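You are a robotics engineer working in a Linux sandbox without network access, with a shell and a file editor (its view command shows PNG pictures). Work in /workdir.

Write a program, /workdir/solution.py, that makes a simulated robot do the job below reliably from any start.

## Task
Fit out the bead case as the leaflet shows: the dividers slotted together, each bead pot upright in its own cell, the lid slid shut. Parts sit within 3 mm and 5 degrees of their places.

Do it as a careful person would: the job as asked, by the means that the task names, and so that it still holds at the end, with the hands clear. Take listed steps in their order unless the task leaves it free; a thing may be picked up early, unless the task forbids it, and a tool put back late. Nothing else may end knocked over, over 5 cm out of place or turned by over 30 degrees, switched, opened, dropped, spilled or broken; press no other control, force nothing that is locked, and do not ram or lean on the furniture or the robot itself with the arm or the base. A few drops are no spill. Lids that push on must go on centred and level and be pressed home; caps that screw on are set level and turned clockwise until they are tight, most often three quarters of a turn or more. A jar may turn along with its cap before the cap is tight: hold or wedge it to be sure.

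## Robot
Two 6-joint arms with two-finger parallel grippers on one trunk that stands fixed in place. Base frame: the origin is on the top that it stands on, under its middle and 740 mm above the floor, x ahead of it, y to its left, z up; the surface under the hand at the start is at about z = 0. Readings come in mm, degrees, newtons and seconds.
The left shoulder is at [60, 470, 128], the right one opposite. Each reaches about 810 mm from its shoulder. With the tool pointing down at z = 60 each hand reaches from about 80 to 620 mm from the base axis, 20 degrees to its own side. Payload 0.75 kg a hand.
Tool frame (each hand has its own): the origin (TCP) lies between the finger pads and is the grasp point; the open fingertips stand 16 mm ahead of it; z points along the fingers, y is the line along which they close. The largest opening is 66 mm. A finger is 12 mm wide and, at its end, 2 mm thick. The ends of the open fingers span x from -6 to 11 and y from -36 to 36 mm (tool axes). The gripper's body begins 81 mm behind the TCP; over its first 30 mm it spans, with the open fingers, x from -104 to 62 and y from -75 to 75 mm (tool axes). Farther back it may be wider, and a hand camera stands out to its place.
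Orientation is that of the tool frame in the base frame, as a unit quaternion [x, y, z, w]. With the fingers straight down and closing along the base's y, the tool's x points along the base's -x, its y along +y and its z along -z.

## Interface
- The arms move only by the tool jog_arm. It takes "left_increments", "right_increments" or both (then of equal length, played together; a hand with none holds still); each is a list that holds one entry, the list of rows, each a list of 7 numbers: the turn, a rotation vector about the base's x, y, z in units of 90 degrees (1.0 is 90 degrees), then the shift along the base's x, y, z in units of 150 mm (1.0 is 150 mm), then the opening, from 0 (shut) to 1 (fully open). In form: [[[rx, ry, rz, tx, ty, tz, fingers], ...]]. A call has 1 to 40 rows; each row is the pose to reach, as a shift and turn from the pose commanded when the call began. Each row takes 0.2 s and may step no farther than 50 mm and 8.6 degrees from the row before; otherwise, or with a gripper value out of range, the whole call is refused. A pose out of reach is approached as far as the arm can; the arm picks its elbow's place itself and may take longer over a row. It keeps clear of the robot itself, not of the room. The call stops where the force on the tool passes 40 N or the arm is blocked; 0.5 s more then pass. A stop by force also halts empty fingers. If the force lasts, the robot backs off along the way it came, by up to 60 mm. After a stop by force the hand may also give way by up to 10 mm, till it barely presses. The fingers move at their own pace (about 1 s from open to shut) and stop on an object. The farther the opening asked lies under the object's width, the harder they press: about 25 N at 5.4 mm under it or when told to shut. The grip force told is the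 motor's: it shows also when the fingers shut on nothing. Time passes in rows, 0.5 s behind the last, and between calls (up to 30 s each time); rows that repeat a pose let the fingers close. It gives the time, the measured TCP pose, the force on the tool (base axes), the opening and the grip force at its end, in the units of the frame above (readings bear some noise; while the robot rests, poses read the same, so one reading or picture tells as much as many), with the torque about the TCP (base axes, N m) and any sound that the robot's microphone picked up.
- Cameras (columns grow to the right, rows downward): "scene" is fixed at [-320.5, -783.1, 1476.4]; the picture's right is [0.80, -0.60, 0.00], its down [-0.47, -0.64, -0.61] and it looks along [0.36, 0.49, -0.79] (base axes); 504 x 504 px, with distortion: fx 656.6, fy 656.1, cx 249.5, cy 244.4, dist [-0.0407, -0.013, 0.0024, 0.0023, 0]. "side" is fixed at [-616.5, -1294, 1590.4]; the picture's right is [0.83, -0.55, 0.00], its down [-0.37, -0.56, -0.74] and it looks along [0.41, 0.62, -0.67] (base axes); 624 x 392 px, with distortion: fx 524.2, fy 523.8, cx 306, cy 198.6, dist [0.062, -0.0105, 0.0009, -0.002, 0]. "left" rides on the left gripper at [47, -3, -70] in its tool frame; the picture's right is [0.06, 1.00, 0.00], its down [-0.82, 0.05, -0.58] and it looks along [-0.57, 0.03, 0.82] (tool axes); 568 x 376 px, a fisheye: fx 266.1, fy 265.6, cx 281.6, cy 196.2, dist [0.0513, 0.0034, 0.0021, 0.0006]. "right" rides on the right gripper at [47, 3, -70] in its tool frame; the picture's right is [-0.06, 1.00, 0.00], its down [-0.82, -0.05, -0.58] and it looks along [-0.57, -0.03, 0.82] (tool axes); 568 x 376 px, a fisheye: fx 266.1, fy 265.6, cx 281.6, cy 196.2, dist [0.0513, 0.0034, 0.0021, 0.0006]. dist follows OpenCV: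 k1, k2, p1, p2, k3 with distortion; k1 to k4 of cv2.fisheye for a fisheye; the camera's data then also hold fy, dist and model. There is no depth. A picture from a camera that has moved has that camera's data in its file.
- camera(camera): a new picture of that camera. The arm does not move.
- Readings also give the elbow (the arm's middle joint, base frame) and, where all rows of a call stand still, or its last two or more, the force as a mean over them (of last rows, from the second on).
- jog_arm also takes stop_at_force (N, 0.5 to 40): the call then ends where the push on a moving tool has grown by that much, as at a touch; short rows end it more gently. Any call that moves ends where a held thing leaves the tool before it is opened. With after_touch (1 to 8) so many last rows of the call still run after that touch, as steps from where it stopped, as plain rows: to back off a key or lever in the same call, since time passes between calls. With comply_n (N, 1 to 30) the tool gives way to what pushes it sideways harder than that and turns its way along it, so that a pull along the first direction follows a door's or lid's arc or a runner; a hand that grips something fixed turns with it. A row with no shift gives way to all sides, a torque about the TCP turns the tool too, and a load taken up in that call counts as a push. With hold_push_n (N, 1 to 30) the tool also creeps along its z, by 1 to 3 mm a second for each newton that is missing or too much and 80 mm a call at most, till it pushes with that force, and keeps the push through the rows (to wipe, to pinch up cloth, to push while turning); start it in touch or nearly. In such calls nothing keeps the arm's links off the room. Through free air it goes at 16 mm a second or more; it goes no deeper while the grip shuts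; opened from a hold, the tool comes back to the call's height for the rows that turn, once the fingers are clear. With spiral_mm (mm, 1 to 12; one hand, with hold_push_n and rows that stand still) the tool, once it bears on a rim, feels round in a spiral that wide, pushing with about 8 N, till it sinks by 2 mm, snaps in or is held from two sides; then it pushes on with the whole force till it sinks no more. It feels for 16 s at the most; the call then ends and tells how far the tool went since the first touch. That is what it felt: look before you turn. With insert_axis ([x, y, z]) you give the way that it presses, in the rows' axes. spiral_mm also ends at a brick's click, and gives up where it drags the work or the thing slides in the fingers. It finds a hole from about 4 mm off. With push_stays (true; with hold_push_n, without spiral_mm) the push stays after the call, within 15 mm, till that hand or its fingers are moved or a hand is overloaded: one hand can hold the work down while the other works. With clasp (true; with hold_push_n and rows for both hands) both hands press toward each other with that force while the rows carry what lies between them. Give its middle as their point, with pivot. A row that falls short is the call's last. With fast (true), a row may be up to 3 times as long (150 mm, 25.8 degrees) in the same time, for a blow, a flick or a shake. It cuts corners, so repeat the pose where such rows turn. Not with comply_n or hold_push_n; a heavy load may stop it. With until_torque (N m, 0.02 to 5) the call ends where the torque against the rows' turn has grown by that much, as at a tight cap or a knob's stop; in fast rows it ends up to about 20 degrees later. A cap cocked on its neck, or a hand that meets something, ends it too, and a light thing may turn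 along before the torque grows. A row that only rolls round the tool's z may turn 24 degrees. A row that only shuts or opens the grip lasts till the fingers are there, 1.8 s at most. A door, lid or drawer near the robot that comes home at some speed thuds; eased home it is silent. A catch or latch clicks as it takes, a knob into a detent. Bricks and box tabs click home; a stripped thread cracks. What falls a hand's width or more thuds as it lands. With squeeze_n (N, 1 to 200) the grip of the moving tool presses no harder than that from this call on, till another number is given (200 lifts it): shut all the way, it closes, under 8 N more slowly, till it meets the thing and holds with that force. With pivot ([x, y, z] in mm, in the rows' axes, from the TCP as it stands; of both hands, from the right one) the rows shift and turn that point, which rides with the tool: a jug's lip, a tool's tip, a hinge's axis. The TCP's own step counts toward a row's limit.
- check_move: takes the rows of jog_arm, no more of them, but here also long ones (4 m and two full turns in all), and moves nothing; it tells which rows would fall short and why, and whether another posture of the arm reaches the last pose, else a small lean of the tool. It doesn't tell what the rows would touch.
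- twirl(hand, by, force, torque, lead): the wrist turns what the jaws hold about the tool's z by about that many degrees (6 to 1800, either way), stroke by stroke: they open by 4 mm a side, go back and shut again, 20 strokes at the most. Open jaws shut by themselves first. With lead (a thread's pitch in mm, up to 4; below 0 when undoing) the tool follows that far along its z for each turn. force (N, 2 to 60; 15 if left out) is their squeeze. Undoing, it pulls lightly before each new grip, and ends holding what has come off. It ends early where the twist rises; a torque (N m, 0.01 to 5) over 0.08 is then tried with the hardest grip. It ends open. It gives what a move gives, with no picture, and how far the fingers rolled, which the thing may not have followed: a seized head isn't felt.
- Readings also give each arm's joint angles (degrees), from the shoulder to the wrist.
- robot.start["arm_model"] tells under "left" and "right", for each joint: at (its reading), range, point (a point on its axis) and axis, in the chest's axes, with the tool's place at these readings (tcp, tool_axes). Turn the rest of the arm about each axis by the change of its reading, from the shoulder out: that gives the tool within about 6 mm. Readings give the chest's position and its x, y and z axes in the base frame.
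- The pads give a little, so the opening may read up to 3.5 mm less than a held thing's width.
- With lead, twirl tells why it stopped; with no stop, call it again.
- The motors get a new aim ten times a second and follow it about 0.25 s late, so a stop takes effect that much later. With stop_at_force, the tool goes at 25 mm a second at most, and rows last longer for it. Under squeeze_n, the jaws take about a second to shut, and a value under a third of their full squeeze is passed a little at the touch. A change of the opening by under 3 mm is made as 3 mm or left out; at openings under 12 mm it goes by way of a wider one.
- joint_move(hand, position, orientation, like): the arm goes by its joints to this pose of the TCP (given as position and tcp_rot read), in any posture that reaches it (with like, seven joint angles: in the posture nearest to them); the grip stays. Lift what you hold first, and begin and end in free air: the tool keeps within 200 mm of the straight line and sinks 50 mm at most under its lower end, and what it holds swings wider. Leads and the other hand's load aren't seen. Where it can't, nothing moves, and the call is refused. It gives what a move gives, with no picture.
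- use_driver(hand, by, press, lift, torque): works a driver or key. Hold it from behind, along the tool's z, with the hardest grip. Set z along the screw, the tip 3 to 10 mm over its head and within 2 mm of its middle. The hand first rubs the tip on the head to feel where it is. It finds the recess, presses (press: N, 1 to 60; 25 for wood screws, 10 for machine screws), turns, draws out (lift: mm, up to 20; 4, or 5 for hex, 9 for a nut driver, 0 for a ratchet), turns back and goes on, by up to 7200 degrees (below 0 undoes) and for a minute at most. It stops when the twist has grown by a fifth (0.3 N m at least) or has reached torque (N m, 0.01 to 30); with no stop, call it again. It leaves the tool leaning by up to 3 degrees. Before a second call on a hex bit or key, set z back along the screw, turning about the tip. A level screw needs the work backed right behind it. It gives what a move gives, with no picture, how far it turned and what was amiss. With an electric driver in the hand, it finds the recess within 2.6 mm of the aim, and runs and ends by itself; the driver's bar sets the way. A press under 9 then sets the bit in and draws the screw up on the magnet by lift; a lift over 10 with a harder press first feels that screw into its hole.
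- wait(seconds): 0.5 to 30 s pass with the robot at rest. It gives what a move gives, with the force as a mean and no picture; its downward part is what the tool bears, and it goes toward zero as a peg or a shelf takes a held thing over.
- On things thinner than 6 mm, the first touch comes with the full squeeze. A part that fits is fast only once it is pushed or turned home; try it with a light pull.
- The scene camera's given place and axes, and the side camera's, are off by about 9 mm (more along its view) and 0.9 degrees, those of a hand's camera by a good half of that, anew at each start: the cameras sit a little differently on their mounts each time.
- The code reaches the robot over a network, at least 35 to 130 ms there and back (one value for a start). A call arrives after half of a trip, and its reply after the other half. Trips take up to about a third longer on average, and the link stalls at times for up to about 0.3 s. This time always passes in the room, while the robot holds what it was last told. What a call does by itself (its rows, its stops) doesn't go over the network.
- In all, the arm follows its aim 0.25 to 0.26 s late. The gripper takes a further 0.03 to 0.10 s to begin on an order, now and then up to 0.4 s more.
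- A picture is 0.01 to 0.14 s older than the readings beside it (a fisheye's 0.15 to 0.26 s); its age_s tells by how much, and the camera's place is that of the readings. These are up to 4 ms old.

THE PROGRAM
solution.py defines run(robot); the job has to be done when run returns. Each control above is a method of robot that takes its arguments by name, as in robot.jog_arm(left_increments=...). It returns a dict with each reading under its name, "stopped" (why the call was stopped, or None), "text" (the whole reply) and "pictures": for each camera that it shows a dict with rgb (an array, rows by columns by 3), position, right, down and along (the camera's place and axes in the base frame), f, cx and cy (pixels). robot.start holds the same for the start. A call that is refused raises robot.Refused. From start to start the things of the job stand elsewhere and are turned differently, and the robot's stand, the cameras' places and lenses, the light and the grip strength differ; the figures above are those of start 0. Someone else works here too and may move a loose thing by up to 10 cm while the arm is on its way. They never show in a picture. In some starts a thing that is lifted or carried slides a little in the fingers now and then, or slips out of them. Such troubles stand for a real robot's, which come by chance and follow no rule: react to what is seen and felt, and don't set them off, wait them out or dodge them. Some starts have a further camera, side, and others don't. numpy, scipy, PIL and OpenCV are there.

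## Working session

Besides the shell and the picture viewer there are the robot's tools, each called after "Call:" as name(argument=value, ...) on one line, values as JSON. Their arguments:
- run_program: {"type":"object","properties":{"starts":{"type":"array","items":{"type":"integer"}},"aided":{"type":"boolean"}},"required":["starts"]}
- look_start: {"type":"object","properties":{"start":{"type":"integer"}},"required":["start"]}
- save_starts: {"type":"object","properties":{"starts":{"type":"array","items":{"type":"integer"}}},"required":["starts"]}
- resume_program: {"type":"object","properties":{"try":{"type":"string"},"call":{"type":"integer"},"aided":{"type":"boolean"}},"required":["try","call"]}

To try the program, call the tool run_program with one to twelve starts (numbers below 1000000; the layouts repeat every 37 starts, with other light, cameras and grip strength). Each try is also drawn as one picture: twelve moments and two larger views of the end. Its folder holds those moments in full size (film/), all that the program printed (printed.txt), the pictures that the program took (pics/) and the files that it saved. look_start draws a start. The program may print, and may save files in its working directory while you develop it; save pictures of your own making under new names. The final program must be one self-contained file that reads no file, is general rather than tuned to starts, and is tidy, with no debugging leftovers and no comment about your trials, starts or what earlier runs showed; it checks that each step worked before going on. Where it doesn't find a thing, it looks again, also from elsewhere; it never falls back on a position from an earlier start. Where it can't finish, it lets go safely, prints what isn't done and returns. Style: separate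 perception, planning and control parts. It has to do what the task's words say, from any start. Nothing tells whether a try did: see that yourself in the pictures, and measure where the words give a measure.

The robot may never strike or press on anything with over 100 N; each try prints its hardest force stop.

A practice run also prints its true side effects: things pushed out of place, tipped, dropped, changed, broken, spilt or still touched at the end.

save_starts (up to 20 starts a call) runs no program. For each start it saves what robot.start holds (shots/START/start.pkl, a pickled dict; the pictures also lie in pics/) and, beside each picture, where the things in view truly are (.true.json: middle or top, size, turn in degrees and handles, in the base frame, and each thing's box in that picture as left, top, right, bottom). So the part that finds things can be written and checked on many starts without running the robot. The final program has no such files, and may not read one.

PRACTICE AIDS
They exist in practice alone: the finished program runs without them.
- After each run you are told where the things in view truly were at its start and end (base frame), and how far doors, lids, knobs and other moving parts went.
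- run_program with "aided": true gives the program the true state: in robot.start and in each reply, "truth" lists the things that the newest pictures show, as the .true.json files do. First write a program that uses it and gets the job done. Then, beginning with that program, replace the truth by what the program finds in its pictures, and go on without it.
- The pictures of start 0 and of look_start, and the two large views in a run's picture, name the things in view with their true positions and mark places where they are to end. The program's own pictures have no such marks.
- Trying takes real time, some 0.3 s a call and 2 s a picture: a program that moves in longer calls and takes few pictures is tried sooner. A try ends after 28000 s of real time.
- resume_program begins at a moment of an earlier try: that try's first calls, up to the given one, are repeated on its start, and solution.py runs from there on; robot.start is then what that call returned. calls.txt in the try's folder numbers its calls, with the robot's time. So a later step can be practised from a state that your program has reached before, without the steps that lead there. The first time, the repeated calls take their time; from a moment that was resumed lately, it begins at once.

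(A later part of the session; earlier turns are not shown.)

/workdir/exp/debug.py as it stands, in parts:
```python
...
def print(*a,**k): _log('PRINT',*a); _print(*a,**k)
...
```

```bash
cd /workdir && sed -n 1850,2252p solution.py
```

```text
                views.append(view)
                unseen &= ~shown(view)
        return views

    def comb(self, distances, radius=math.inf, views=()):
        """Looks for the parts whose places are not known, within a radius of where they were."""
        world, fixtures = self.world, self.planner.fixtures()
        missing = [thing for thing in world.parts if thing.local is None]
        points = apply(world.board.pose(), lattice(np.arange(-240, 241, 30), np.arange(-420, 511, 30), [15]))
        points = points[Solids(fixtures + world.placed()).distances(points).min(0) > 8]
        if radius < math.inf:
            places = [thing.last_seen[:2] for thing in missing if thing.last_seen is not None]
            points = points[[any(math.dist(point[:2], place) < radius for place in places) for point in points]]
        if missing and len(points) and (views := self.cover(points, views, distances)):
            low, high = points.min(0) - 50, points.max(0) + 50
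            world.find(missing, views, (low[0], high[0], low[1], high[1]), fixtures)

    def search(self):
        """Finds the parts whose places are not known: near where they were, then everywhere, ever closer."""
        self.comb((190, 250), 135)
        for distances in ((270, 330), (190, 240), (160, 210)):
            self.comb(distances)
        missing = [thing.name for thing in self.world.parts if thing.local is None]
        if missing:
            raise Trouble("not found: " + ", ".join(missing))

    def survey(self):
        """Finds everything; the dividers are told apart only in a closer look."""
        self.comb((270, 330), views=self.calibrate())
        for divider in self.world.long + self.world.short:
            if divider.local is not None:
                divider.lose()
        self.search()

    def watch(self, side, things, distances=(170, 300), **options):
        """Brings a camera to where it measures some things best."""
        middle = np.mean([apply(thing.pose(), thing.shape.middle) for thing in things], 0)
        return self.visit(side, middle, lambda view: -sum(self.world.vagueness(view, thing) for thing in things),
                          distances, slant=35, aside=0.6, **options)

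    def confirm(self, views, thing):
        """Whether the views show a thing about where it is expected; None if it is out of their sight."""
        held, lying, is_case = isinstance(thing.carrier, Wrist), lean(thing.pose()) > 30, thing is self.world.case
        enough = 0.46 if is_case else 0.24 if not is_pot(thing) else 0.28 if held or lying else 0.35
        roams = HELD_ROAMS if held else LYING_ROAMS if lying else STANDING_ROAMS[:2 + is_case]
        quality = self.world.follow(views, thing, roams, enough)
        return None if quality is None else quality >= enough

    def take_stock(self, things):
        """Checks where the case is, and that those of the things that were put in it are still there."""
        world, case = self.world, self.world.case
        free = [side for side in SIDES if self.hands[side].load is None]
        if len(free) < 2 and self.confirm([self.look(hand) for hand in self.hands.values()], case):
            return
        for side in sorted(free, key=lambda side: side != self.nearest_side(case)) * 2:
            self.alone(side)
            view = self.watch(side, [case, *(thing for thing in things if thing.carrier is case)], (170, 240))
            if view and (self.confirm([view], case) or world.find_case(view, *case.pose()[:2, 3])):
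                for thing in things:
                    if thing.carrier is case and not self.confirm([view], thing):
                        self.inspect(side, thing)
                return
        raise Trouble("the case does not show")

    def inspect(self, side, thing):
        """Looks twice from near for a thing in the case before it counts as lost."""
        for _ in range(2):
            view = self.watch(side, [thing], (130, 200))
            if view:
                self.confirm([view], self.world.case)
            if view is None or thing.local is None or self.confirm([view], thing) is not False:
                return
        thing.lose()

    def nearest_side(self, thing):
        return min(SIDES, key=lambda side: np.linalg.norm(self.world.wrists[side].arm.shoulder - thing.pose()[:3, 3]))

    def examine_lying(self, pot):
        """Takes a close look at a pot on its side to be sure which end is the cap."""
        side, evidence = self.nearest_side(pot), 0.0
        self.alone(side)
        for _ in range(3):
            view = self.watch(side, [pot], (150, 200))
            if view is None or pot.local is None:
                raise Trouble(f"the {pot.name} does not show")
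            pose = pot.pose()
            if not self.world.adopt(pot, [(pose @ flip, lying_doubt(3, 10)) for flip in (turn(), turn(x=180))], [view], 0.3):
                pot.lose()
                raise Trouble(f"the {pot.name} has been moved")
            evidence = evidence * np.sign(pose[:3, 2] @ pot.pose()[:3, 2]) + self.world.cap_evidence(view, pot)
            if evidence < 0:
                pot.put(pot.pose() @ turn(x=180), lying_doubt(1.5, 3))
                evidence = -evidence
            if evidence > 1.5:
                break


# ======================================================================================
# The job: fitting out the case
# ======================================================================================

ATTEMPTS = 10
DIVIDER_STAGES = (57, 48, 39, 31, 21, 10, -1)
FIRST_BAR, LAST_BAR, SEATED_DEGREES = 1.8, 2.7, 3.5


class Job:
    def __init__(self, robot):
        self.world = world = World({side: Arm(side, robot.start) for side in SIDES})
        self.planner = Planner(world, lambda side, *way: self.hands[side].drive.permits(*way))
        link = Link(robot, world)
        self.hands = {side: Hand(link, self.planner, side) for side in SIDES}
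        self.scout = Scout(world, self.planner, self.hands)
        self.steps = dict([*zip(world.long, LONG_SLOTS), *zip(world.short, SHORT_SLOTS), *zip(world.pots, CELLS),
                           (world.lid, LID_SHUT)])
        self.bars = dict.fromkeys(self.steps, FIRST_BAR)

    def prepare(self):
        self.scout.survey()
        for thing in (*self.world.long, *self.world.short, self.world.lid):
            self.planner.note_stand(thing)

    def offset(self, thing, place):
        """How far a part is from a place in the case, in mm and degrees."""
        relation = inverse(self.world.case.pose() @ place) @ thing.pose()
        relation[2, 3] = max(relation[2, 3], 0)
        if thing.shape.slim and abs(relation[1, 3]) < 5:
            relation[1, 3] = 0
        angle = lean(relation) if is_pot(thing) else min(apart(spin, relation)[1] for spin in handling(thing).spins)
        return np.linalg.norm(relation[:3, 3]), angle

    def seated(self, thing):
        """Whether a part sits in its place."""
        if thing.carrier is not self.world.case:
            return False
        distance, angle = self.offset(thing, self.steps[thing])
        return distance < self.bars[thing] and angle < SEATED_DEGREES

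    def plan(self, thing):
        case = self.world.case.pose()
        if is_pot(thing):
            waystations = self.planner.pot_waystations(thing)
        else:
            kin = next(group for group in (self.world.long, self.world.short, [thing]) if thing in group)
            waystations = [case @ self.steps[other] for other in kin if other is not thing and not self.seated(other)]
            waystations += [self.planner.stands[thing][0]] * (thing.shape.slim and thing.carrier is not None)
        return self.planner.route(thing, case @ self.steps[thing], waystations)

    def fit(self, thing):
        """Brings a part to its place, by as many moves and new tries as it takes."""
        upset = False
        for _ in range(ATTEMPTS):
            if self.seated(thing):
                break
            try:
                if upset:
                    self.withdraw()
                    if not (self.lid_engaged() and isinstance(thing.carrier, Wrist)):
                        self.scout.take_stock(self.world.pots if is_pot(thing) else [thing])
                upset = False
                if not self.seated(thing):
                    self.move(thing)
            except Trouble as trouble:
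                print(f"Trying the {thing.name} again:", trouble)
                upset = True
        self.bars[thing] = LAST_BAR
        if not self.seated(thing):
            raise Trouble(f"the {thing.name} cannot be brought to its place")

    def move(self, thing):
        """Brings a part to its place or one move nearer to it."""
        held = isinstance(thing.carrier, Wrist)
        if thing.carrier is self.world.case:
            self.bars[thing] = min(self.bars[thing] + 0.2, LAST_BAR)
        if not held:
            self.scout.search()
            if is_pot(thing) and 30 < lean(thing.pose()) < 150:
                self.scout.examine_lying(thing)
        move = self.plan(thing)
        hand = self.scout.alone(move.side)
        if not held:
            self.pick(hand, thing, move)
        if thing is self.world.lid:
            self.slide_in(hand, thing, move)
        else:
            self.set_down(hand, thing, move)

    def withdraw(self):
        """Brings low hands straight up; empty fingers open a little first."""
        for hand in self.hands.values():
            load = hand.load
            points = apply(load.pose(), load.shape.skin) if load else apply(hand.wrist.pose(), TIP[None])
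            if not load and hand.drive.opening == 0:
                hand.drive.set_fingers(max(hand.wrist.gap + 6, 14))
            if points[:, 2].min() < SAFE_HEIGHT - 4 and not (load is self.world.lid and self.lid_engaged()):
                hand.lift(SAFE_HEIGHT + 5 - points[:, 2].min())

    def pick(self, hand, thing, move):
        grip, planned = move.take.spin @ move.grip.pose, thing.pose()
        self.planner.failures.append((hand.side, planned @ grip))
        above_top = apply(planned, thing.shape.skin)[:, 2].max() - apply(planned @ grip, TIP)[2] + 9
        hand.travel_to(shift(z=move.take.rise) @ planned @ grip, move.take.gap)
        for height in (above_top, 0):
            view = self.scout.look(hand)
            if thing.carrier is self.world.case:
                self.scout.confirm([view], self.world.case)
            if not self.scout.confirm([view], thing) and (is_pot(thing) or thing.carrier is None):
                thing.lose()
            if any(part.local is None for part in self.world.parts) or apart(planned, thing.pose())[0] > 8:
                raise Trouble("something has been moved")
            hand.slide(shift(z=height) @ thing.pose() @ grip)
            if not hand.settle(shift(z=height) @ thing.pose() @ grip, 1.2, 1.5 if height == 0 else 3):
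                raise Trouble("the fingers land on something")
        hand.grasp(thing, move.take.spin, move.grip)
        if not (thing is self.world.lid and self.lid_engaged()):
            hand.lift(move.take.rise)
        self.planner.failures.pop()

    def measure(self, thing, *hands):
        """Sees how a held part sits in the fingers and where the case is; gives the views."""
        views, case = [self.scout.look(hand) for hand in hands], self.world.case
        if self.scout.confirm(views, case) is False and (not is_pot(thing) or apart(thing.pose(), case.pose())[0] < 130):
            raise Trouble("the case does not show where it was")
        if not self.scout.confirm(views, thing):
            raise Trouble(f"the {thing.name} does not show where it should be")
        return views

    def set_down(self, hand, thing, move):
        world, helper = self.world, self.hands[self.world.other(hand.side)]
        inside = world.ground(move.pose[:3, 3]) > BOARD_TOP
        support = world.case if inside else world.board
        place = inverse(support.pose()) @ move.pose

        def goal(height):
            return shift(z=height) @ support.pose() @ place @ move.leave.spin @ hand.grip()

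        hand.travel_to(goal(move.leave.rise))
        eyes = [hand]
        if not is_pot(thing) and self.scout.watch(helper.side, [thing, world.case], other_at=[hand.wrist.readings(goal(0))]):
            eyes = [helper, hand]
        views = self.measure(thing, *eyes)
        if not is_pot(thing):
            world.align(views, thing)
        if np.greater(apart(move.grip.pose, hand.grip()), (4, 5)).any():
            raise Trouble(f"the {thing.name} sits otherwise in the fingers than planned")
        if is_pot(thing):
            self.lower_pot(hand, goal)
            pose = shift(*(thing.pose() - support.pose() @ place)[:2, 3]) @ support.pose() @ place
            doubt = lying_doubt(2, 2) if lean(pose) > 30 else level_doubt(1.5, 0.1, 0.25)
        else:
            self.lower_divider(hand, goal, eyes)
            pose, doubt = thing.pose(), free_doubt(1, 1)
        hand.drive.set_fingers(move.leave.gap)
        thing.put(pose, doubt, support if inside else None)
        hand.lift(move.leave.rise)
        self.measure(thing, *eyes)

    def lower_pot(self, hand, goal):
        """Measures a pot for the last time above the dividers, which hide it farther down."""
        hand.slide(goal(30), 5.0)
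        self.measure(hand.load, hand)
        hand.settle(goal(30), 0.8, 2.5, 3)
        hand.slide(goal(5), 5.0)
        hand.settle(goal(5), 0.8, 2.5, 4)
        hand.slide(goal(-1), 5.0, touching=True)
        hand.settle(goal(-1), 1.0, 2.0, 3)

    def lower_divider(self, hand, goal, eyes):
        """Goes down by stages; a divider that catches and tips in the fingers is levelled a stage higher."""
        stage = 0
        for _ in range(3 * len(DIVIDER_STAGES)):
            height, grip = DIVIDER_STAGES[stage], hand.grip()
            hand.slide(goal(height), 5.0, touching=height < 25)
            self.measure(hand.load, *eyes)
            if apart(grip, hand.grip())[1] > 1.8:
                stage = max(stage - 1, 0)
                continue
            hand.settle(goal(height), 0.8 if height > 25 else 1.2, 2.0, 4)
            stage += 1
            if stage == len(DIVIDER_STAGES):
                return
        hand.slide(goal(DIVIDER_STAGES[stage]), 5.0, touching=True)
        raise Trouble(f"the {hand.load.name} keeps catching on something")

    def lid_out(self):
        """How far the lid is from being shut, along its grooves."""
        return -(inverse(self.world.case.pose() @ LID_SHUT) @ self.world.lid.pose())[1, 3]

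    def lid_engaged(self):
        lid = self.world.lid
        return lid.local is not None and self.lid_out() < LID_AT_MOUTH - 2 and self.offset(lid, shift(y=-self.lid_out()) @ LID_SHUT)[0] < 5

    def lid_goal(self, hand, out, height):
        return self.world.case.pose() @ shift(0, -out, height) @ LID_SHUT @ hand.grip()

    def brace(self, helper):
        """Sets the fingertips behind the case, which would otherwise slide away before the lid."""
        case = self.world.case
        helper.travel_to(case.pose() @ shift(0, 12, 45) @ BRACE)
        for away in (shift(0, 7, 18), shift(0, 2, 0)):
            self.scout.confirm([self.scout.look(helper)], case)
            helper.slide(case.pose() @ away @ BRACE)
        helper.settle(case.pose() @ BRACE, 1.0, 3.0)

    def slide_in(self, hand, lid, move):
        world, helper = self.world, self.hands[self.world.other(hand.side)]
        goal = functools.partial(self.lid_goal, hand)
        if not self.lid_engaged():
            hand.travel_to(goal(LID_AT_MOUTH + 14, 25))
            self.scout.watch(helper.side, [lid, world.case], other_at=[hand.wrist.readings(goal(LID_AT_MOUTH, 0))])
            for out in (LID_AT_MOUTH + 9, LID_AT_MOUTH + 5):
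                self.measure(lid, helper, hand)
                hand.slide(goal(out, MOUTH_MIDDLE))
                hand.settle(goal(out, MOUTH_MIDDLE), 1.2, 1.5)
            self.measure(lid, helper, hand)
        self.brace(helper)
        try:
            if not self.lid_engaged():
                self.enter(hand, helper)
            self.push_home(hand, helper)
            hand.slide(hand.wrist.pose(), touching=True)
            if not self.lid_engaged():
                raise Trouble("the lid is not in its grooves")
            hand.drive.set_fingers(move.leave.gap)
            lid.put(world.case.pose() @ shift(y=-self.lid_out()) @ LID_SHUT, (0.05, 0.05, 0.2, 0.3, 1, 0.2), world.case)
            hand.lift(45)
        finally:
            helper.slide(shift(0, 10, 45) @ helper.wrist.pose(), touching=True)
        self.measure(lid, helper, hand)

    def enter(self, hand, helper):
        """Leads the lid's nose over the sill and under the lips of the grooves; draws back where it catches."""
        goal = functools.partial(self.lid_goal, hand)
        for _ in range(6):
            self.measure(self.world.lid, helper, hand)
            hand.settle(goal(LID_AT_MOUTH + 2.5, MOUTH_MIDDLE), 1.0, 1.0, 8)
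            for depth, height, least in ((4, MOUTH_MIDDLE, 1.7), (14, 1.2, 6)):
                hand.slide(goal(LID_AT_MOUTH - depth, height), 2.0, touching=True)
                if self.lid_out() > LID_AT_MOUTH - least:
                    break
                self.measure(self.world.lid, helper, hand)
            if self.lid_out() < LID_AT_MOUTH - 6:
                return
            hand.slide(goal(LID_AT_MOUTH + 6, MOUTH_MIDDLE), touching=True)
        raise Trouble("the lid does not enter its grooves")

    def push_home(self, hand, helper):
        """Pushes the lid on in stages, and a little harder where it lags."""
        beyond = 4.0
        while (out := self.lid_out()) > 0.8 and beyond < 18:
            aim = max(out - 45, 0)
            hand.slide(self.lid_goal(hand, aim - beyond, 0.8), 5.0, touching=True)
            self.measure(self.world.lid, helper, hand)
            beyond += 4 * (out - self.lid_out() < 5)

    def let_go(self, hand):
        """Lays a held part down at the roomiest place that the hand gets to; a lid in its grooves stays there."""
        load, tool, solids = hand.load, hand.wrist.pose(), self.planner.obstacles(hand.load)
        points = apply(load.pose(), load.shape.skin)
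        foot = (*points[:, :2].mean(0), points[:, 2].min() - 1)
        places = [] if load is self.world.lid and self.lid_engaged() else self.planner.free_places(load)
        poses = [shift(*place[:3, 3] - foot) @ tool for place in places]
        rooms = [(self.planner.clearance(hand.side, q, hand.wrist.gap, solids, apply(inverse(tool), points)), k)
                 for k, pose in enumerate(poses) if (q := self.planner.reach(hand.side, pose)) is not None]
        for _, k in sorted(rooms, reverse=True):
            try:
                self.scout.alone(hand.side).travel_to(shift(z=SAFE_HEIGHT) @ poses[k])
                hand.slide(poses[k], touching=True)
                break
            except Trouble as trouble:
                print("Trying another place:", trouble)
        hand.drive.set_fingers(hand.wrist.gap + 10)
        load.put(load.pose(), free_doubt(2, 2))

    def clear_away(self):
        """Leaves both hands empty and out of the way, as far as that can be done."""
        steps = [self.withdraw, *(functools.partial(self.let_go, hand) for hand in self.hands.values() if hand.load),
                 self.withdraw, *(hand.park for hand in self.hands.values())]
        for step in steps:
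            try:
                step()
            except Trouble as trouble:
                print("While clearing away:", trouble)

    def run(self):
        world = self.world
        try:
            self.prepare()
            for group in (world.long + world.short, world.pots, [world.lid]):
                for _ in range(3):
                    if not all(map(self.seated, group)):
                        for thing in group:
                            self.fit(thing)
                        self.scout.take_stock(group)
        except Exception as trouble:
            print("Giving up:", trouble)
        self.clear_away()
        undone = [thing.name for thing in self.steps if not self.seated(thing)]
        print("Not done: " + ", ".join(undone) if undone else "Done.")


def run(robot):
    Job(robot).run()
```

```bash
cd /workdir && cat > tools/unused.py <<'EOF'
import ast,re,sys
src=open('solution.py').read()
t=ast.parse(src)
defs=set()
for n in ast.walk(t):
    if isinstance(n,(ast.FunctionDef,ast.ClassDef)): defs.add(n.name)
    if isinstance(n,ast.Name) and isinstance(n.ctx,ast.Store): defs.add(n.id)
    if isinstance(n,ast.Attribute) and isinstance(n.ctx,ast.Store): defs.add(n.attr)
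    if isinstance(n,(ast.Import,ast.ImportFrom)):
        for a in n.names: defs.add(a.asname or a.name)
used=set()
for n in ast.walk(t):
    if isinstance(n,ast.Name) and isinstance(n.ctx,ast.Load): used.add(n.id)
    if isinstance(n,ast.Attribute) and isinstance(n.ctx,ast.Load): used.add(n.attr)
print(sorted(defs-used))
for f in ast.walk(t):
    if isinstance(f,ast.FunctionDef):
        st={n.id for n in ast.walk(f) if isinstance(n,ast.Name) and isinstance(n.ctx,ast.Store)}|{a.arg for a in f.args.args}
        ld={n.id for n in ast.walk(f) if isinstance(n,ast.Name) and isinstance(n.ctx,ast.Load)}
        d=st-ld-{'_','self'}
        if d: print(f.name,d)
print([l for l in src.splitlines() if '#' in l and not l.startswith('# ')])
print([w for w in ('truth','open(','pickle','debug','trial') if w in src])
EOF
python3 tools/unused.py; cp solution.py view/final_030.py; python3 - <<'EOF'
used=[0,2,3,4,6,8,9,13,16,22,25,27,32,34,35,37,41,42,46,51,55,60,62,64,70,71,73,75,80,81,84,85,86,89,91,93,94,95,96,98,100,102,103,104,105,106,109,110,111,112,116,118,121,123,127,129,133,138,143,145,150,151,152,154,156,161,162,163,168,169,171,173,185,186,188,190,192,194,195,198,203,207,212,218]
from collections import Counter
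c=Counter(u%37 for u in used); print(sorted(c.items(), key=lambda kv: kv[1]))
EOF
```

```text
['_']
[]
[]
[(11, 1), (17, 1), (19, 1), (24, 1), (26, 1), (28, 1), (29, 1), (30, 1), (31, 1), (2, 2), (8, 2), (16, 2), (35, 2), (14, 2), (23, 2), (33, 2), (36, 2), (12, 2), (15, 2), (20, 2), (21, 2), (3, 3), (4, 3), (6, 3), (9, 3), (13, 3), (25, 3), (32, 3), (34, 3), (5, 3), (18, 3), (1, 3), (7, 3), (10, 3), (0, 4), (22, 4), (27, 4)]
```

Call:
run_program(starts=[224,230,233,238,239,241,246,248,250,251,252,253], aided=false)

```text
start 224: the program ran to its end; ended at 1577 s after 584 calls; force stops 0; side effects: none; picture: runs/030_start224/film.png
truly, at the start (base frame, mm): long divider middle [367.0, -255.0, 26.0], turned -90.0 degrees; long divider middle [399.0, -255.0, 26.0], turned -90.0 degrees; short divider middle [431.0, -255.0, 26.0], turned -90.0 degrees; short divider middle [463.0, -255.0, 26.0], turned -90.0 degrees; red bead pot middle [327.0, 177.0, 32.0], turned 144.0 degrees; orange bead pot middle [236.0, 314.0, 32.0], turned -84.0 degrees; yellow bead pot middle [385.0, 215.0, 32.0], turned -90.0 degrees; green bead pot middle [118.0, 313.0, 18.0], turned 89.0 degrees; teal bead pot middle [467.0, 401.0, 18.0], turned -2.0 degrees; blue bead pot middle [250.0, 192.0, 32.0], turned -95.0 degrees; purple bead pot middle [459.0, 34.0, 32.0], turned 77.0 degrees; pink bead pot middle [445.0, 197.0, 32.0], turned 25.0 degrees; white bead pot middle [452.0, 278.0, 32.0], turned -4.0 degrees; sliding lid middle [257.0, -255.0, 31.0], turned -90.0 degrees; wooden bead case middle [305.0, -10.0, 41.0], turned -90.0 degrees; green project board middle [325.0, -40.0, 11.0], turned -90.0 degrees
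truly, at the end (base frame, mm): long divider middle [279.0, -12.0, 31.0], turned -90.0 degrees; long divider middle [331.0, -12.0, 31.0], turned -90.0 degrees; short divider middle [305.0, 18.0, 31.0], turned 180.0 degrees; short divider middle [305.0, -42.0, 31.0], turned 180.0 degrees; red bead pot middle [357.0, 47.0, 37.0], turned 54.0 degrees; orange bead pot middle [356.0, -12.0, 37.0], turned 141.0 degrees; yellow bead pot middle [357.0, -73.0, 37.0], turned -90.0 degrees; green bead pot middle [306.0, 47.0, 37.0], turned -36.0 degrees; teal bead pot middle [305.0, -13.0, 37.0], turned -19.0 degrees; blue bead pot middle [304.0, -73.0, 37.0], turned -110.0 degrees; purple bead pot middle [254.0, 47.0, 37.0], turned -118.0 degrees; pink bead pot middle [253.0, -12.0, 37.0], turned 40.0 degrees; white bead pot middle [252.0, -72.0, 37.0], turned 11.0 degrees; sliding lid middle [305.0, -16.0, 71.0], turned -90.0 degrees
Done.

start 230: the program ran to its end; ended at 1799 s after 652 calls; force stops 0; side effects: none; picture: runs/030_start230/film.png
truly, at the start (base frame, mm): long divider middle [367.0, -255.0, 26.0], turned -90.0 degrees; long divider middle [399.0, -255.0, 26.0], turned -90.0 degrees; short divider middle [431.0, -255.0, 26.0], turned -90.0 degrees; short divider middle [463.0, -255.0, 26.0], turned -90.0 degrees; red bead pot middle [331.0, 161.0, 32.0], turned 158.0 degrees; orange bead pot middle [122.0, 207.0, 18.0], turned -87.0 degrees; yellow bead pot middle [458.0, 261.0, 32.0], turned -172.0 degrees; green bead pot middle [179.0, 389.0, 18.0], turned -173.0 degrees; teal bead pot middle [313.0, 280.0, 32.0], turned -102.0 degrees; blue bead pot middle [205.0, 134.0, 32.0], turned 25.0 degrees; purple bead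 pot middle [466.0, 17.0, 32.0], turned -91.0 degrees; pink bead pot middle [358.0, 341.0, 32.0], turned 25.0 degrees; white bead pot middle [461.0, 350.0, 32.0], turned 2.0 degrees; sliding lid middle [257.0, -255.0, 31.0], turned -90.0 degrees; wooden bead case middle [305.0, -10.0, 41.0], turned -90.0 degrees; green project board middle [325.0, -40.0, 11.0], turned -90.0 degrees
truly, at the end (base frame, mm): long divider middle [331.0, -9.0, 31.0], turned -90.0 degrees; long divider middle [279.0, -9.0, 31.0], turned -90.0 degrees; short divider middle [305.0, 21.0, 31.0], turned -180.0 degrees; short divider middle [305.0, -39.0, 31.0], turned 0.0 degrees; red bead pot middle [357.0, 50.0, 37.0], turned 53.0 degrees; orange bead pot middle [357.0, -9.0, 37.0], turned 57.0 degrees; yellow bead pot middle [357.0, -68.0, 37.0], turned -167.0 degrees; green bead pot middle [305.0, 50.0, 37.0], turned 130.0 degrees; teal bead pot middle [306.0, -8.0, 37.0], turned -102.0 degrees; blue bead pot middle [305.0, -70.0, 37.0], turned 25.0 degrees; purple bead pot middle [253.0, 50.0, 37.0], turned 119.0 degrees; pink bead pot middle [255.0, -11.0, 37.0], turned 40.0 degrees; white bead pot middle [254.0, -70.0, 37.0], turned 15.0 degrees; sliding lid middle [306.0, -13.0, 71.0], turned -90.0 degrees
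Trying the short divider 2 again: the short divider 2 is not in the fingers
Trying the short divider 2 again: the short divider 2 sits otherwise in the fingers than planned
Trying the yellow pot again: the place of the yellow pot is not known
Trying the green pot again: the green pot is not in the fingers
Done.

start 233: the program ran to its end; ended at 1322 s after 481 calls; force stops 0; side effects: none; picture: runs/030_start233/film.png
truly, at the start (base frame, mm): long divider middle [367.0, -255.0, 26.0], turned -90.0 degrees; long divider middle [399.0, -255.0, 26.0], turned -90.0 degrees; short divider middle [431.0, -255.0, 26.0], turned -90.0 degrees; short divider middle [463.0, -255.0, 26.0], turned -90.0 degrees; red bead pot middle [431.0, 101.0, 32.0], turned -127.0 degrees; orange bead pot middle [179.0, -43.0, 32.0], turned -119.0 degrees; yellow bead pot middle [408.0, 317.0, 32.0], turned 139.0 degrees; green bead pot middle [226.0, 326.0, 32.0], turned -164.0 degrees; teal bead pot middle [458.0, 194.0, 32.0], turned -93.0 degrees; blue bead pot middle [277.0, 240.0, 32.0], turned -173.0 degrees; purple bead pot middle [386.0, 164.0, 32.0], turned -96.0 degrees; pink bead pot middle [344.0, 297.0, 32.0], turned -117.0 degrees; white bead pot middle [412.0, 252.0, 32.0], turned -95.0 degrees; sliding lid middle [257.0, -255.0, 31.0], turned -90.0 degrees; wooden bead case middle [305.0, -10.0, 41.0], turned -90.0 degrees; green project board middle [325.0, -40.0, 11.0], turned -90.0 degrees
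truly, at the end (base frame, mm): long divider middle [331.0, -11.0, 31.0], turned -90.0 degrees; long divider middle [279.0, -11.0, 31.0], turned -90.0 degrees; short divider middle [305.0, 19.0, 31.0], turned -180.0 degrees; short divider middle [305.0, -40.0, 31.0], turned -180.0 degrees; red bead pot middle [357.0, 50.0, 37.0], turned 66.0 degrees; orange bead pot middle [358.0, -11.0, 37.0], turned -149.0 degrees; yellow bead pot middle [358.0, -71.0, 37.0], turned 138.0 degrees; green bead pot middle [306.0, 48.0, 37.0], turned 151.0 degrees; teal bead pot middle [307.0, -12.0, 37.0], turned -90.0 degrees; blue bead pot middle [306.0, -71.0, 37.0], turned 172.0 degrees; purple bead pot middle [254.0, 49.0, 37.0], turned -81.0 degrees; pink bead pot middle [254.0, -12.0, 37.0], turned -103.0 degrees; white bead pot middle [255.0, -72.0, 37.0], turned -95.0 degrees; sliding lid middle [306.0, -15.0, 71.0], turned -90.0 degrees
Done.

start 238: the program ran to its end; ended at 1664 s after 639 calls; force stops 0; side effects: none; picture: runs/030_start238/film.png
truly, at the start (base frame, mm): long divider middle [367.0, -155.0, 26.0], turned -90.0 degrees; long divider middle [399.0, -155.0, 26.0], turned -90.0 degrees; short divider middle [431.0, -155.0, 26.0], turned -90.0 degrees; short divider middle [463.0, -155.0, 26.0], turned -90.0 degrees; red bead pot middle [464.0, 104.0, 32.0], turned -76.0 degrees; orange bead pot middle [130.0, 164.0, 18.0], turned 88.0 degrees; yellow bead pot middle [312.0, 400.0, 32.0], turned 156.0 degrees; green bead pot middle [236.0, 383.0, 32.0], turned 133.0 degrees; teal bead pot middle [291.0, 502.0, 18.0], turned 179.0 degrees; blue bead pot middle [142.0, 231.0, 20.0], turned 41.0 degrees; purple bead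 pot middle [455.0, 224.0, 32.0], turned -46.0 degrees; pink bead pot middle [528.0, 356.0, 18.0], turned 93.0 degrees; white bead pot middle [413.0, 422.0, 32.0], turned -2.0 degrees; sliding lid middle [257.0, -155.0, 31.0], turned -90.0 degrees; wooden bead case middle [305.0, 90.0, 41.0], turned -90.0 degrees; brown tray middle [100.0, -655.0, 11.0], turned -90.0 degrees
truly, at the end (base frame, mm): long divider middle [279.0, 91.0, 31.0], turned -90.0 degrees; long divider middle [331.0, 91.0, 31.0], turned 90.0 degrees; short divider middle [305.0, 121.0, 31.0], turned 0.0 degrees; short divider middle [306.0, 61.0, 31.0], turned 0.0 degrees; red bead pot middle [358.0, 151.0, 37.0], turned 88.0 degrees; orange bead pot middle [359.0, 92.0, 37.0], turned 18.0 degrees; yellow bead pot middle [358.0, 31.0, 37.0], turned 156.0 degrees; green bead pot middle [306.0, 150.0, 37.0], turned 89.0 degrees; teal bead pot middle [306.0, 91.0, 37.0], turned -65.0 degrees; blue bead pot middle [306.0, 31.0, 37.0], turned 56.0 degrees; purple bead pot middle [254.0, 150.0, 37.0], turned -31.0 degrees; pink bead pot middle [254.0, 90.0, 37.0], turned -145.0 degrees; white bead pot middle [255.0, 31.0, 37.0], turned -3.0 degrees; sliding lid middle [306.0, 87.0, 71.0], turned -90.0 degrees; wooden bead case middle [306.0, 91.0, 41.0], turned -90.0 degrees; brown tray middle [100.0, -655.0, 11.0], turned -90.0 degrees
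Done.

start 239: the program ran to its end; ended at 1738 s after 638 calls; force stops 0; side effects: none; picture: runs/030_start239/film.png
truly, at the start (base frame, mm): long divider middle [367.0, -155.0, 26.0], turned -90.0 degrees; long divider middle [399.0, -155.0, 26.0], turned -90.0 degrees; short divider middle [431.0, -155.0, 26.0], turned -90.0 degrees; short divider middle [463.0, -155.0, 26.0], turned -90.0 degrees; red bead pot middle [441.0, 95.0, 32.0], turned -171.0 degrees; orange bead pot middle [258.0, 389.0, 32.0], turned 134.0 degrees; yellow bead pot middle [482.0, 353.0, 32.0], turned 122.0 degrees; green bead pot middle [130.0, 218.0, 18.0], turned 90.0 degrees; teal bead pot middle [435.0, 428.0, 32.0], turned 104.0 degrees; blue bead pot middle [190.0, 308.0, 32.0], turned -76.0 degrees; purple bead pot middle [457.0, 270.0, 32.0], turned -167.0 degrees; pink bead pot middle [366.0, 439.0, 32.0], turned 155.0 degrees; white bead pot middle [424.0, 335.0, 32.0], turned 92.0 degrees; sliding lid middle [257.0, -155.0, 31.0], turned -90.0 degrees; wooden bead case middle [305.0, 90.0, 41.0], turned -90.0 degrees; green project board middle [325.0, 60.0, 11.0], turned -90.0 degrees
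truly, at the end (base frame, mm): long divider middle [331.0, 89.0, 31.0], turned -90.0 degrees; long divider middle [279.0, 89.0, 31.0], turned -90.0 degrees; short divider middle [305.0, 119.0, 31.0], turned 0.0 degrees; short divider middle [305.0, 59.0, 31.0], turned 0.0 degrees; red bead pot middle [356.0, 148.0, 37.0], turned 9.0 degrees; orange bead pot middle [356.0, 89.0, 37.0], turned 165.0 degrees; yellow bead pot middle [357.0, 28.0, 37.0], turned 137.0 degrees; green bead pot middle [305.0, 149.0, 37.0], turned -4.0 degrees; teal bead pot middle [305.0, 89.0, 37.0], turned 119.0 degrees; blue bead pot middle [305.0, 28.0, 37.0], turned -91.0 degrees; purple bead pot middle [253.0, 150.0, 37.0], turned -152.0 degrees; pink bead pot middle [253.0, 89.0, 37.0], turned 140.0 degrees; white bead pot middle [252.0, 29.0, 37.0], turned 107.0 degrees; sliding lid middle [305.0, 85.0, 71.0], turned -90.0 degrees; wooden bead case middle [304.0, 89.0, 41.0], turned -90.0 degrees; brown tray middle [100.0, -655.0, 11.0], turned -90.0 degrees
Trying the teal pot again: something has been moved
Done.

start 241: the program ran to its end; ended at 1436 s after 540 calls; force stops 0; side effects: none; picture: runs/030_start241/film.png
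truly, at the start (base frame, mm): long divider middle [367.0, -205.0, 26.0], turned -90.0 degrees; long divider middle [399.0, -205.0, 26.0], turned -90.0 degrees; short divider middle [431.0, -205.0, 26.0], turned -90.0 degrees; short divider middle [463.0, -205.0, 26.0], turned -90.0 degrees; red bead pot middle [454.0, 49.0, 32.0], turned -38.0 degrees; orange bead pot middle [231.0, 193.0, 32.0], turned -27.0 degrees; yellow bead pot middle [427.0, 318.0, 32.0], turned 101.0 degrees; green bead pot middle [142.0, 323.0, 20.0], turned 10.0 degrees; teal bead pot middle [401.0, 460.0, 18.0], turned 8.0 degrees; blue bead pot middle [173.0, 141.0, 32.0], turned 172.0 degrees; purple bead pot middle [452.0, -18.0, 32.0], turned 89.0 degrees; pink bead pot middle [354.0, 340.0, 32.0], turned -42.0 degrees; white bead pot middle [280.0, 332.0, 32.0], turned -126.0 degrees; sliding lid middle [257.0, -205.0, 31.0], turned -90.0 degrees; wooden bead case middle [305.0, 40.0, 41.0], turned -90.0 degrees; green project board middle [325.0, 10.0, 11.0], turned -90.0 degrees
truly, at the end (base frame, mm): long divider middle [330.0, 40.0, 31.0], turned -90.0 degrees; long divider middle [278.0, 40.0, 31.0], turned -90.0 degrees; short divider middle [305.0, 10.0, 31.0], turned -180.0 degrees; short divider middle [305.0, 70.0, 31.0], turned 0.0 degrees; red bead pot middle [357.0, 99.0, 37.0], turned -179.0 degrees; orange bead pot middle [358.0, 39.0, 37.0], turned 33.0 degrees; yellow bead pot middle [356.0, -20.0, 37.0], turned 101.0 degrees; green bead pot middle [305.0, 99.0, 37.0], turned -21.0 degrees; teal bead pot middle [306.0, 39.0, 37.0], turned 72.0 degrees; blue bead pot middle [305.0, -21.0, 37.0], turned 172.0 degrees; purple bead pot middle [252.0, 101.0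, 37.0], turned -91.0 degrees; pink bead pot middle [254.0, 40.0, 37.0], turned -27.0 degrees; white bead pot middle [253.0, -20.0, 37.0], turned -96.0 degrees; sliding lid middle [305.0, 36.0, 71.0], turned -90.0 degrees; brown tray middle [100.0, -705.0, 11.0], turned -90.0 degrees
Trying the red pot again: the place of the red pot is not known
Done.

start 246: the program ran to its end; ended at 1567 s after 570 calls; force stops 0; side effects: none; picture: runs/030_start246/film.png
truly, at the start (base frame, mm): long divider middle [367.0, -255.0, 26.0], turned -90.0 degrees; long divider middle [399.0, -255.0, 26.0], turned -90.0 degrees; short divider middle [431.0, -255.0, 26.0], turned -90.0 degrees; short divider middle [463.0, -255.0, 26.0], turned -90.0 degrees; red bead pot middle [424.0, 69.0, 32.0], turned 172.0 degrees; orange bead pot middle [123.0, 159.0, 18.0], turned 92.0 degrees; yellow bead pot middle [424.0, 189.0, 32.0], turned -10.0 degrees; green bead pot middle [252.0, 223.0, 32.0], turned 18.0 degrees; teal bead pot middle [410.0, 308.0, 32.0], turned -73.0 degrees; blue bead pot middle [169.0, 316.0, 32.0], turned 123.0 degrees; purple bead pot middle [427.0, 128.0, 32.0], turned -40.0 degrees; pink bead pot middle [301.0, 333.0, 32.0], turned 95.0 degrees; white bead pot middle [338.0, 204.0, 32.0], turned 66.0 degrees; sliding lid middle [257.0, -255.0, 31.0], turned -90.0 degrees; wooden bead case middle [305.0, -10.0, 41.0], turned -90.0 degrees; green project board middle [325.0, -40.0, 11.0], turned -90.0 degrees
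truly, at the end (base frame, mm): long divider middle [280.0, -9.0, 31.0], turned -90.0 degrees; long divider middle [332.0, -9.0, 31.0], turned -90.0 degrees; short divider middle [305.0, -39.0, 31.0], turned -180.0 degrees; short divider middle [306.0, 21.0, 31.0], turned -180.0 degrees; red bead pot middle [358.0, 51.0, 37.0], turned -159.0 degrees; orange bead pot middle [359.0, -9.0, 37.0], turned -146.0 degrees; yellow bead pot middle [359.0, -70.0, 37.0], turned -9.0 degrees; green bead pot middle [306.0, 50.0, 37.0], turned -12.0 degrees; teal bead pot middle [307.0, -9.0, 37.0], turned -67.0 degrees; blue bead pot middle [306.0, -69.0, 37.0], turned -42.0 degrees; purple bead pot middle [255.0, 51.0, 37.0], turned 35.0 degrees; pink bead pot middle [254.0, -10.0, 37.0], turned 109.0 degrees; white bead pot middle [254.0, -69.0, 37.0], turned 112.0 degrees; sliding lid middle [306.0, -13.0, 71.0], turned -90.0 degrees
Trying the purple pot again: the purple pot is not in the fingers
Done.

start 248: the program ran to its end; ended at 1495 s after 552 calls; force stops 0; side effects: none; picture: runs/030_start248/film.png
truly, at the start (base frame, mm): long divider middle [367.0, -255.0, 26.0], turned -90.0 degrees; long divider middle [399.0, -255.0, 26.0], turned -90.0 degrees; short divider middle [431.0, -255.0, 26.0], turned -90.0 degrees; short divider middle [463.0, -255.0, 26.0], turned -90.0 degrees; red bead pot middle [455.0, 8.0, 32.0], turned -50.0 degrees; orange bead pot middle [247.0, 158.0, 32.0], turned -141.0 degrees; yellow bead pot middle [314.0, 192.0, 32.0], turned -66.0 degrees; green bead pot middle [145.0, 288.0, 20.0], turned -174.0 degrees; teal bead pot middle [285.0, 273.0, 32.0], turned -12.0 degrees; blue bead pot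 middle [145.0, 121.0, 20.0], turned 27.0 degrees; purple bead pot middle [421.0, 114.0, 32.0], turned 86.0 degrees; pink bead pot middle [302.0, 405.0, 18.0], turned 180.0 degrees; white bead pot middle [460.0, 294.0, 32.0], turned 99.0 degrees; sliding lid middle [257.0, -255.0, 31.0], turned -90.0 degrees; wooden bead case middle [305.0, -10.0, 41.0], turned -90.0 degrees; green project board middle [325.0, -40.0, 11.0], turned -90.0 degrees
truly, at the end (base frame, mm): long divider middle [278.0, -11.0, 31.0], turned -90.0 degrees; long divider middle [330.0, -11.0, 31.0], turned -90.0 degrees; short divider middle [304.0, 19.0, 31.0], turned -180.0 degrees; short divider middle [304.0, -41.0, 31.0], turned -180.0 degrees; red bead pot middle [358.0, 50.0, 37.0], turned -66.0 degrees; orange bead pot middle [357.0, -10.0, 37.0], turned -96.0 degrees; yellow bead pot middle [357.0, -71.0, 37.0], turned -51.0 degrees; green bead pot middle [305.0, 47.0, 37.0], turned 171.0 degrees; teal bead pot middle [306.0, -11.0, 37.0], turned -12.0 degrees; blue bead pot middle [306.0, -71.0, 37.0], turned 26.0 degrees; purple bead pot middle [254.0, 49.0, 37.0], turned 161.0 degrees; pink bead pot middle [254.0, -12.0, 37.0], turned 12.0 degrees; white bead pot middle [255.0, -72.0, 37.0], turned 99.0 degrees; sliding lid middle [305.0, -15.0, 71.0], turned -90.0 degrees
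Trying the teal pot again: something has been moved
Done.

start 250: the program ran to its end; ended at 1834 s after 617 calls; force stops 0; side effects: none; picture: runs/030_start250/film.png
truly, at the start (base frame, mm): long divider middle [367.0, -205.0, 26.0], turned -90.0 degrees; long divider middle [399.0, -205.0, 26.0], turned -90.0 degrees; short divider middle [431.0, -205.0, 26.0], turned -90.0 degrees; short divider middle [463.0, -205.0, 26.0], turned -90.0 degrees; red bead pot middle [430.0, 8.0, 32.0], turned -121.0 degrees; orange bead pot middle [200.0, 267.0, 32.0], turned -123.0 degrees; yellow bead pot middle [461.0, 355.0, 32.0], turned -171.0 degrees; green bead pot middle [135.0, 314.0, 20.0], turned -81.0 degrees; teal bead pot middle [371.0, 382.0, 32.0], turned -37.0 degrees; blue bead pot middle [143.0, 169.0, 20.0], turned 84.0 degrees; purple bead pot middle [332.0, 204.0, 32.0], turned 118.0 degrees; pink bead pot middle [289.0, 381.0, 32.0], turned -119.0 degrees; white bead pot middle [305.0, 265.0, 32.0], turned -90.0 degrees; sliding lid middle [257.0, -205.0, 31.0], turned -90.0 degrees; wooden bead case middle [305.0, 40.0, 41.0], turned -90.0 degrees; green project board middle [325.0, 10.0, 11.0], turned -90.0 degrees
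truly, at the end (base frame, mm): long divider middle [279.0, 39.0, 31.0], turned -90.0 degrees; long divider middle [330.0, 39.0, 31.0], turned -90.0 degrees; short divider middle [304.0, 69.0, 31.0], turned 0.0 degrees; short divider middle [304.0, 9.0, 31.0], turned 180.0 degrees; red bead pot middle [358.0, 99.0, 37.0], turned -92.0 degrees; orange bead pot middle [355.0, 37.0, 37.0], turned 100.0 degrees; yellow bead pot middle [356.0, -21.0, 37.0], turned -171.0 degrees; green bead pot middle [305.0, 99.0, 37.0], turned -97.0 degrees; teal bead pot middle [305.0, 38.0, 37.0], turned -39.0 degrees; blue bead pot middle [305.0, -22.0, 37.0], turned 99.0 degrees; purple bead pot middle [253.0, 99.0, 37.0], turned 118.0 degrees; pink bead pot middle [253.0, 38.0, 37.0], turned -104.0 degrees; white bead pot middle [252.0, -21.0, 37.0], turned -90.0 degrees; sliding lid middle [305.0, 35.0, 71.0], turned -90.0 degrees; brown tray middle [100.0, -705.0, 11.0], turned -90.0 degrees
Trying the orange pot again: the orange pot is not in the fingers
Trying the orange pot again: something has been moved
Trying the orange pot again: the orange pot does not show where it should be
Trying the teal pot again: the teal pot is not in the fingers
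Trying the orange pot again: something has been moved
Trying the orange pot again: something has been moved
Trying the orange pot again: the orange pot does not show where it should be
Done.

start 251: the program ran to its end; ended at 1396 s after 537 calls; force stops 0; side effects: none; picture: runs/030_start251/film.png
truly, at the start (base frame, mm): long divider middle [367.0, -255.0, 26.0], turned -90.0 degrees; long divider middle [399.0, -255.0, 26.0], turned -90.0 degrees; short divider middle [431.0, -255.0, 26.0], turned -90.0 degrees; short divider middle [463.0, -255.0, 26.0], turned -90.0 degrees; red bead pot middle [433.0, -111.0, 32.0], turned 163.0 degrees; orange bead pot middle [147.0, 311.0, 20.0], turned 4.0 degrees; yellow bead pot middle [421.0, 196.0, 32.0], turned 15.0 degrees; green bead pot middle [265.0, 229.0, 32.0], turned 12.0 degrees; teal bead pot middle [374.0, 271.0, 32.0], turned -163.0 degrees; blue bead pot middle [171.0, 241.0, 32.0], turned -4.0 degrees; purple bead pot middle [438.0, 11.0, 32.0], turned 123.0 degrees; pink bead pot middle [301.0, 342.0, 32.0], turned -111.0 degrees; white bead pot middle [399.0, 356.0, 32.0], turned 100.0 degrees; sliding lid middle [257.0, -255.0, 31.0], turned -90.0 degrees; wooden bead case middle [305.0, -10.0, 41.0], turned -90.0 degrees; green project board middle [325.0, -40.0, 11.0], turned -90.0 degrees
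truly, at the end (base frame, mm): long divider middle [332.0, -8.0, 31.0], turned -90.0 degrees; long divider middle [280.0, -8.0, 31.0], turned -90.0 degrees; short divider middle [306.0, 22.0, 31.0], turned 180.0 degrees; short divider middle [306.0, -38.0, 31.0], turned 180.0 degrees; red bead pot middle [358.0, 52.0, 37.0], turned 178.0 degrees; orange bead pot middle [359.0, -9.0, 37.0], turned 95.0 degrees; yellow bead pot middle [358.0, -69.0, 37.0], turned 15.0 degrees; green bead pot middle [307.0, 51.0, 37.0], turned -32.0 degrees; teal bead pot middle [306.0, -8.0, 37.0], turned -162.0 degrees; blue bead pot middle [305.0, -68.0, 37.0], turned -4.0 degrees; purple bead pot middle [255.0, 51.0, 37.0], turned -56.0 degrees; pink bead pot middle [254.0, -8.0, 37.0], turned -94.0 degrees; white bead pot middle [253.0, -68.0, 37.0], turned 116.0 degrees; sliding lid middle [306.0, -12.0, 71.0], turned -90.0 degrees
Done.

start 252: the program ran to its end; ended at 1787 s after 607 calls; force stops 0; side effects: none; picture: runs/030_start252/film.png
truly, at the start (base frame, mm): long divider middle [367.0, -255.0, 26.0], turned -90.0 degrees; long divider middle [399.0, -255.0, 26.0], turned -90.0 degrees; short divider middle [431.0, -255.0, 26.0], turned -90.0 degrees; short divider middle [463.0, -255.0, 26.0], turned -90.0 degrees; red bead pot middle [447.0, -84.0, 32.0], turned 65.0 degrees; orange bead pot middle [224.0, 342.0, 32.0], turned -67.0 degrees; yellow bead pot middle [341.0, 186.0, 32.0], turned -155.0 degrees; green bead pot middle [254.0, 173.0, 32.0], turned -26.0 degrees; teal bead pot middle [449.0, 296.0, 32.0], turned -96.0 degrees; blue bead pot middle [117.0, 50.0, 18.0], turned 84.0 degrees; purple bead pot middle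 [423.0, 153.0, 32.0], turned 173.0 degrees; pink bead pot middle [322.0, 250.0, 32.0], turned -137.0 degrees; white bead pot middle [475.0, 239.0, 32.0], turned 169.0 degrees; sliding lid middle [257.0, -255.0, 31.0], turned -90.0 degrees; wooden bead case middle [305.0, -10.0, 41.0], turned -90.0 degrees; green project board middle [325.0, -40.0, 11.0], turned -90.0 degrees
truly, at the end (base frame, mm): long divider middle [279.0, -10.0, 31.0], turned -90.0 degrees; long divider middle [331.0, -9.0, 31.0], turned -90.0 degrees; short divider middle [305.0, -39.0, 31.0], turned -180.0 degrees; short divider middle [305.0, 21.0, 31.0], turned -180.0 degrees; red bead pot middle [358.0, 51.0, 37.0], turned 66.0 degrees; orange bead pot middle [358.0, -9.0, 37.0], turned -33.0 degrees; yellow bead pot middle [357.0, -70.0, 37.0], turned -140.0 degrees; green bead pot middle [306.0, 49.0, 37.0], turned -56.0 degrees; teal bead pot middle [306.0, -10.0, 37.0], turned -96.0 degrees; blue bead pot middle [306.0, -69.0, 37.0], turned 176.0 degrees; purple bead pot middle [251.0, 51.0, 37.0], turned -173.0 degrees; pink bead pot middle [254.0, -9.0, 37.0], turned -107.0 degrees; white bead pot middle [254.0, -71.0, 37.0], turned -139.0 degrees; sliding lid middle [306.0, -13.0, 71.0], turned -90.0 degrees
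Trying the purple pot again: the purple pot sits otherwise in the fingers than planned
Trying the white pot again: the white pot is not in the fingers
Done.

start 253: the program ran to its end; ended at 1611 s after 564 calls; force stops 0; side effects: none; picture: runs/030_start253/film.png
truly, at the start (base frame, mm): long divider middle [367.0, -255.0, 26.0], turned -90.0 degrees; long divider middle [399.0, -255.0, 26.0], turned -90.0 degrees; short divider middle [431.0, -255.0, 26.0], turned -90.0 degrees; short divider middle [463.0, -255.0, 26.0], turned -90.0 degrees; red bead pot middle [426.0, -102.0, 32.0], turned 6.0 degrees; orange bead pot middle [175.0, 277.0, 32.0], turned 72.0 degrees; yellow bead pot middle [387.0, 278.0, 32.0], turned -55.0 degrees; green bead pot middle [116.0, 141.0, 18.0], turned -86.0 degrees; teal bead pot middle [477.0, 254.0, 32.0], turned -37.0 degrees; blue bead pot middle [204.0, 359.0, 32.0], turned -112.0 degrees; purple bead pot middle [388.0, 178.0, 32.0], turned -93.0 degrees; pink bead pot middle [329.0, 318.0, 32.0], turned 89.0 degrees; white bead pot middle [309.0, 258.0, 32.0], turned 71.0 degrees; sliding lid middle [257.0, -255.0, 31.0], turned -90.0 degrees; wooden bead case middle [305.0, -10.0, 41.0], turned -90.0 degrees; green project board middle [325.0, -40.0, 11.0], turned -90.0 degrees
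truly, at the end (base frame, mm): long divider middle [330.0, -12.0, 31.0], turned -90.0 degrees; long divider middle [278.0, -12.0, 31.0], turned -90.0 degrees; short divider middle [304.0, 18.0, 31.0], turned 180.0 degrees; short divider middle [304.0, -42.0, 31.0], turned 180.0 degrees; red bead pot middle [357.0, 49.0, 37.0], turned -99.0 degrees; orange bead pot middle [357.0, -12.0, 37.0], turned 116.0 degrees; yellow bead pot middle [356.0, -72.0, 37.0], turned 125.0 degrees; green bead pot middle [305.0, 48.0, 37.0], turned -171.0 degrees; teal bead pot middle [305.0, -12.0, 37.0], turned -38.0 degrees; blue bead pot middle [305.0, -72.0, 37.0], turned 23.0 degrees; purple bead pot middle [252.0, 49.0, 37.0], turned -94.0 degrees; pink bead pot middle [253.0, -12.0, 37.0], turned 104.0 degrees; white bead pot middle [253.0, -73.0, 37.0], turned 101.0 degrees; sliding lid middle [305.0, -16.0, 71.0], turned -90.0 degrees
Done.
```

```bash
cd /workdir && ls runs/030_start250 | head -20; ls runs/030_start250/film; cat runs/030_start250/printed.txt; ls runs/030_start250/pics | wc -l; du -sh runs; df -h . | tail -1
```

```text
calls.txt
film
film.png
pics
printed.txt
solution.py
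00_0s.png
01_75s.png
02_119s.png
03_190s.png
04_315s.png
05_439s.png
06_545s.png
07_765s.png
08_1063s.png
09_1411s.png
10_1597s.png
11_1834s.png
Trying the orange pot again: the orange pot is not in the fingers
Trying the orange pot again: something has been moved
Trying the orange pot again: the orange pot does not show where it should be
Trying the teal pot again: the teal pot is not in the fingers
Trying the orange pot again: something has been moved
Trying the orange pot again: something has been moved
Trying the orange pot again: the orange pot does not show where it should be
Done.
434
16G	runs
/dev/vda        252G   18G   64G  22% /
```

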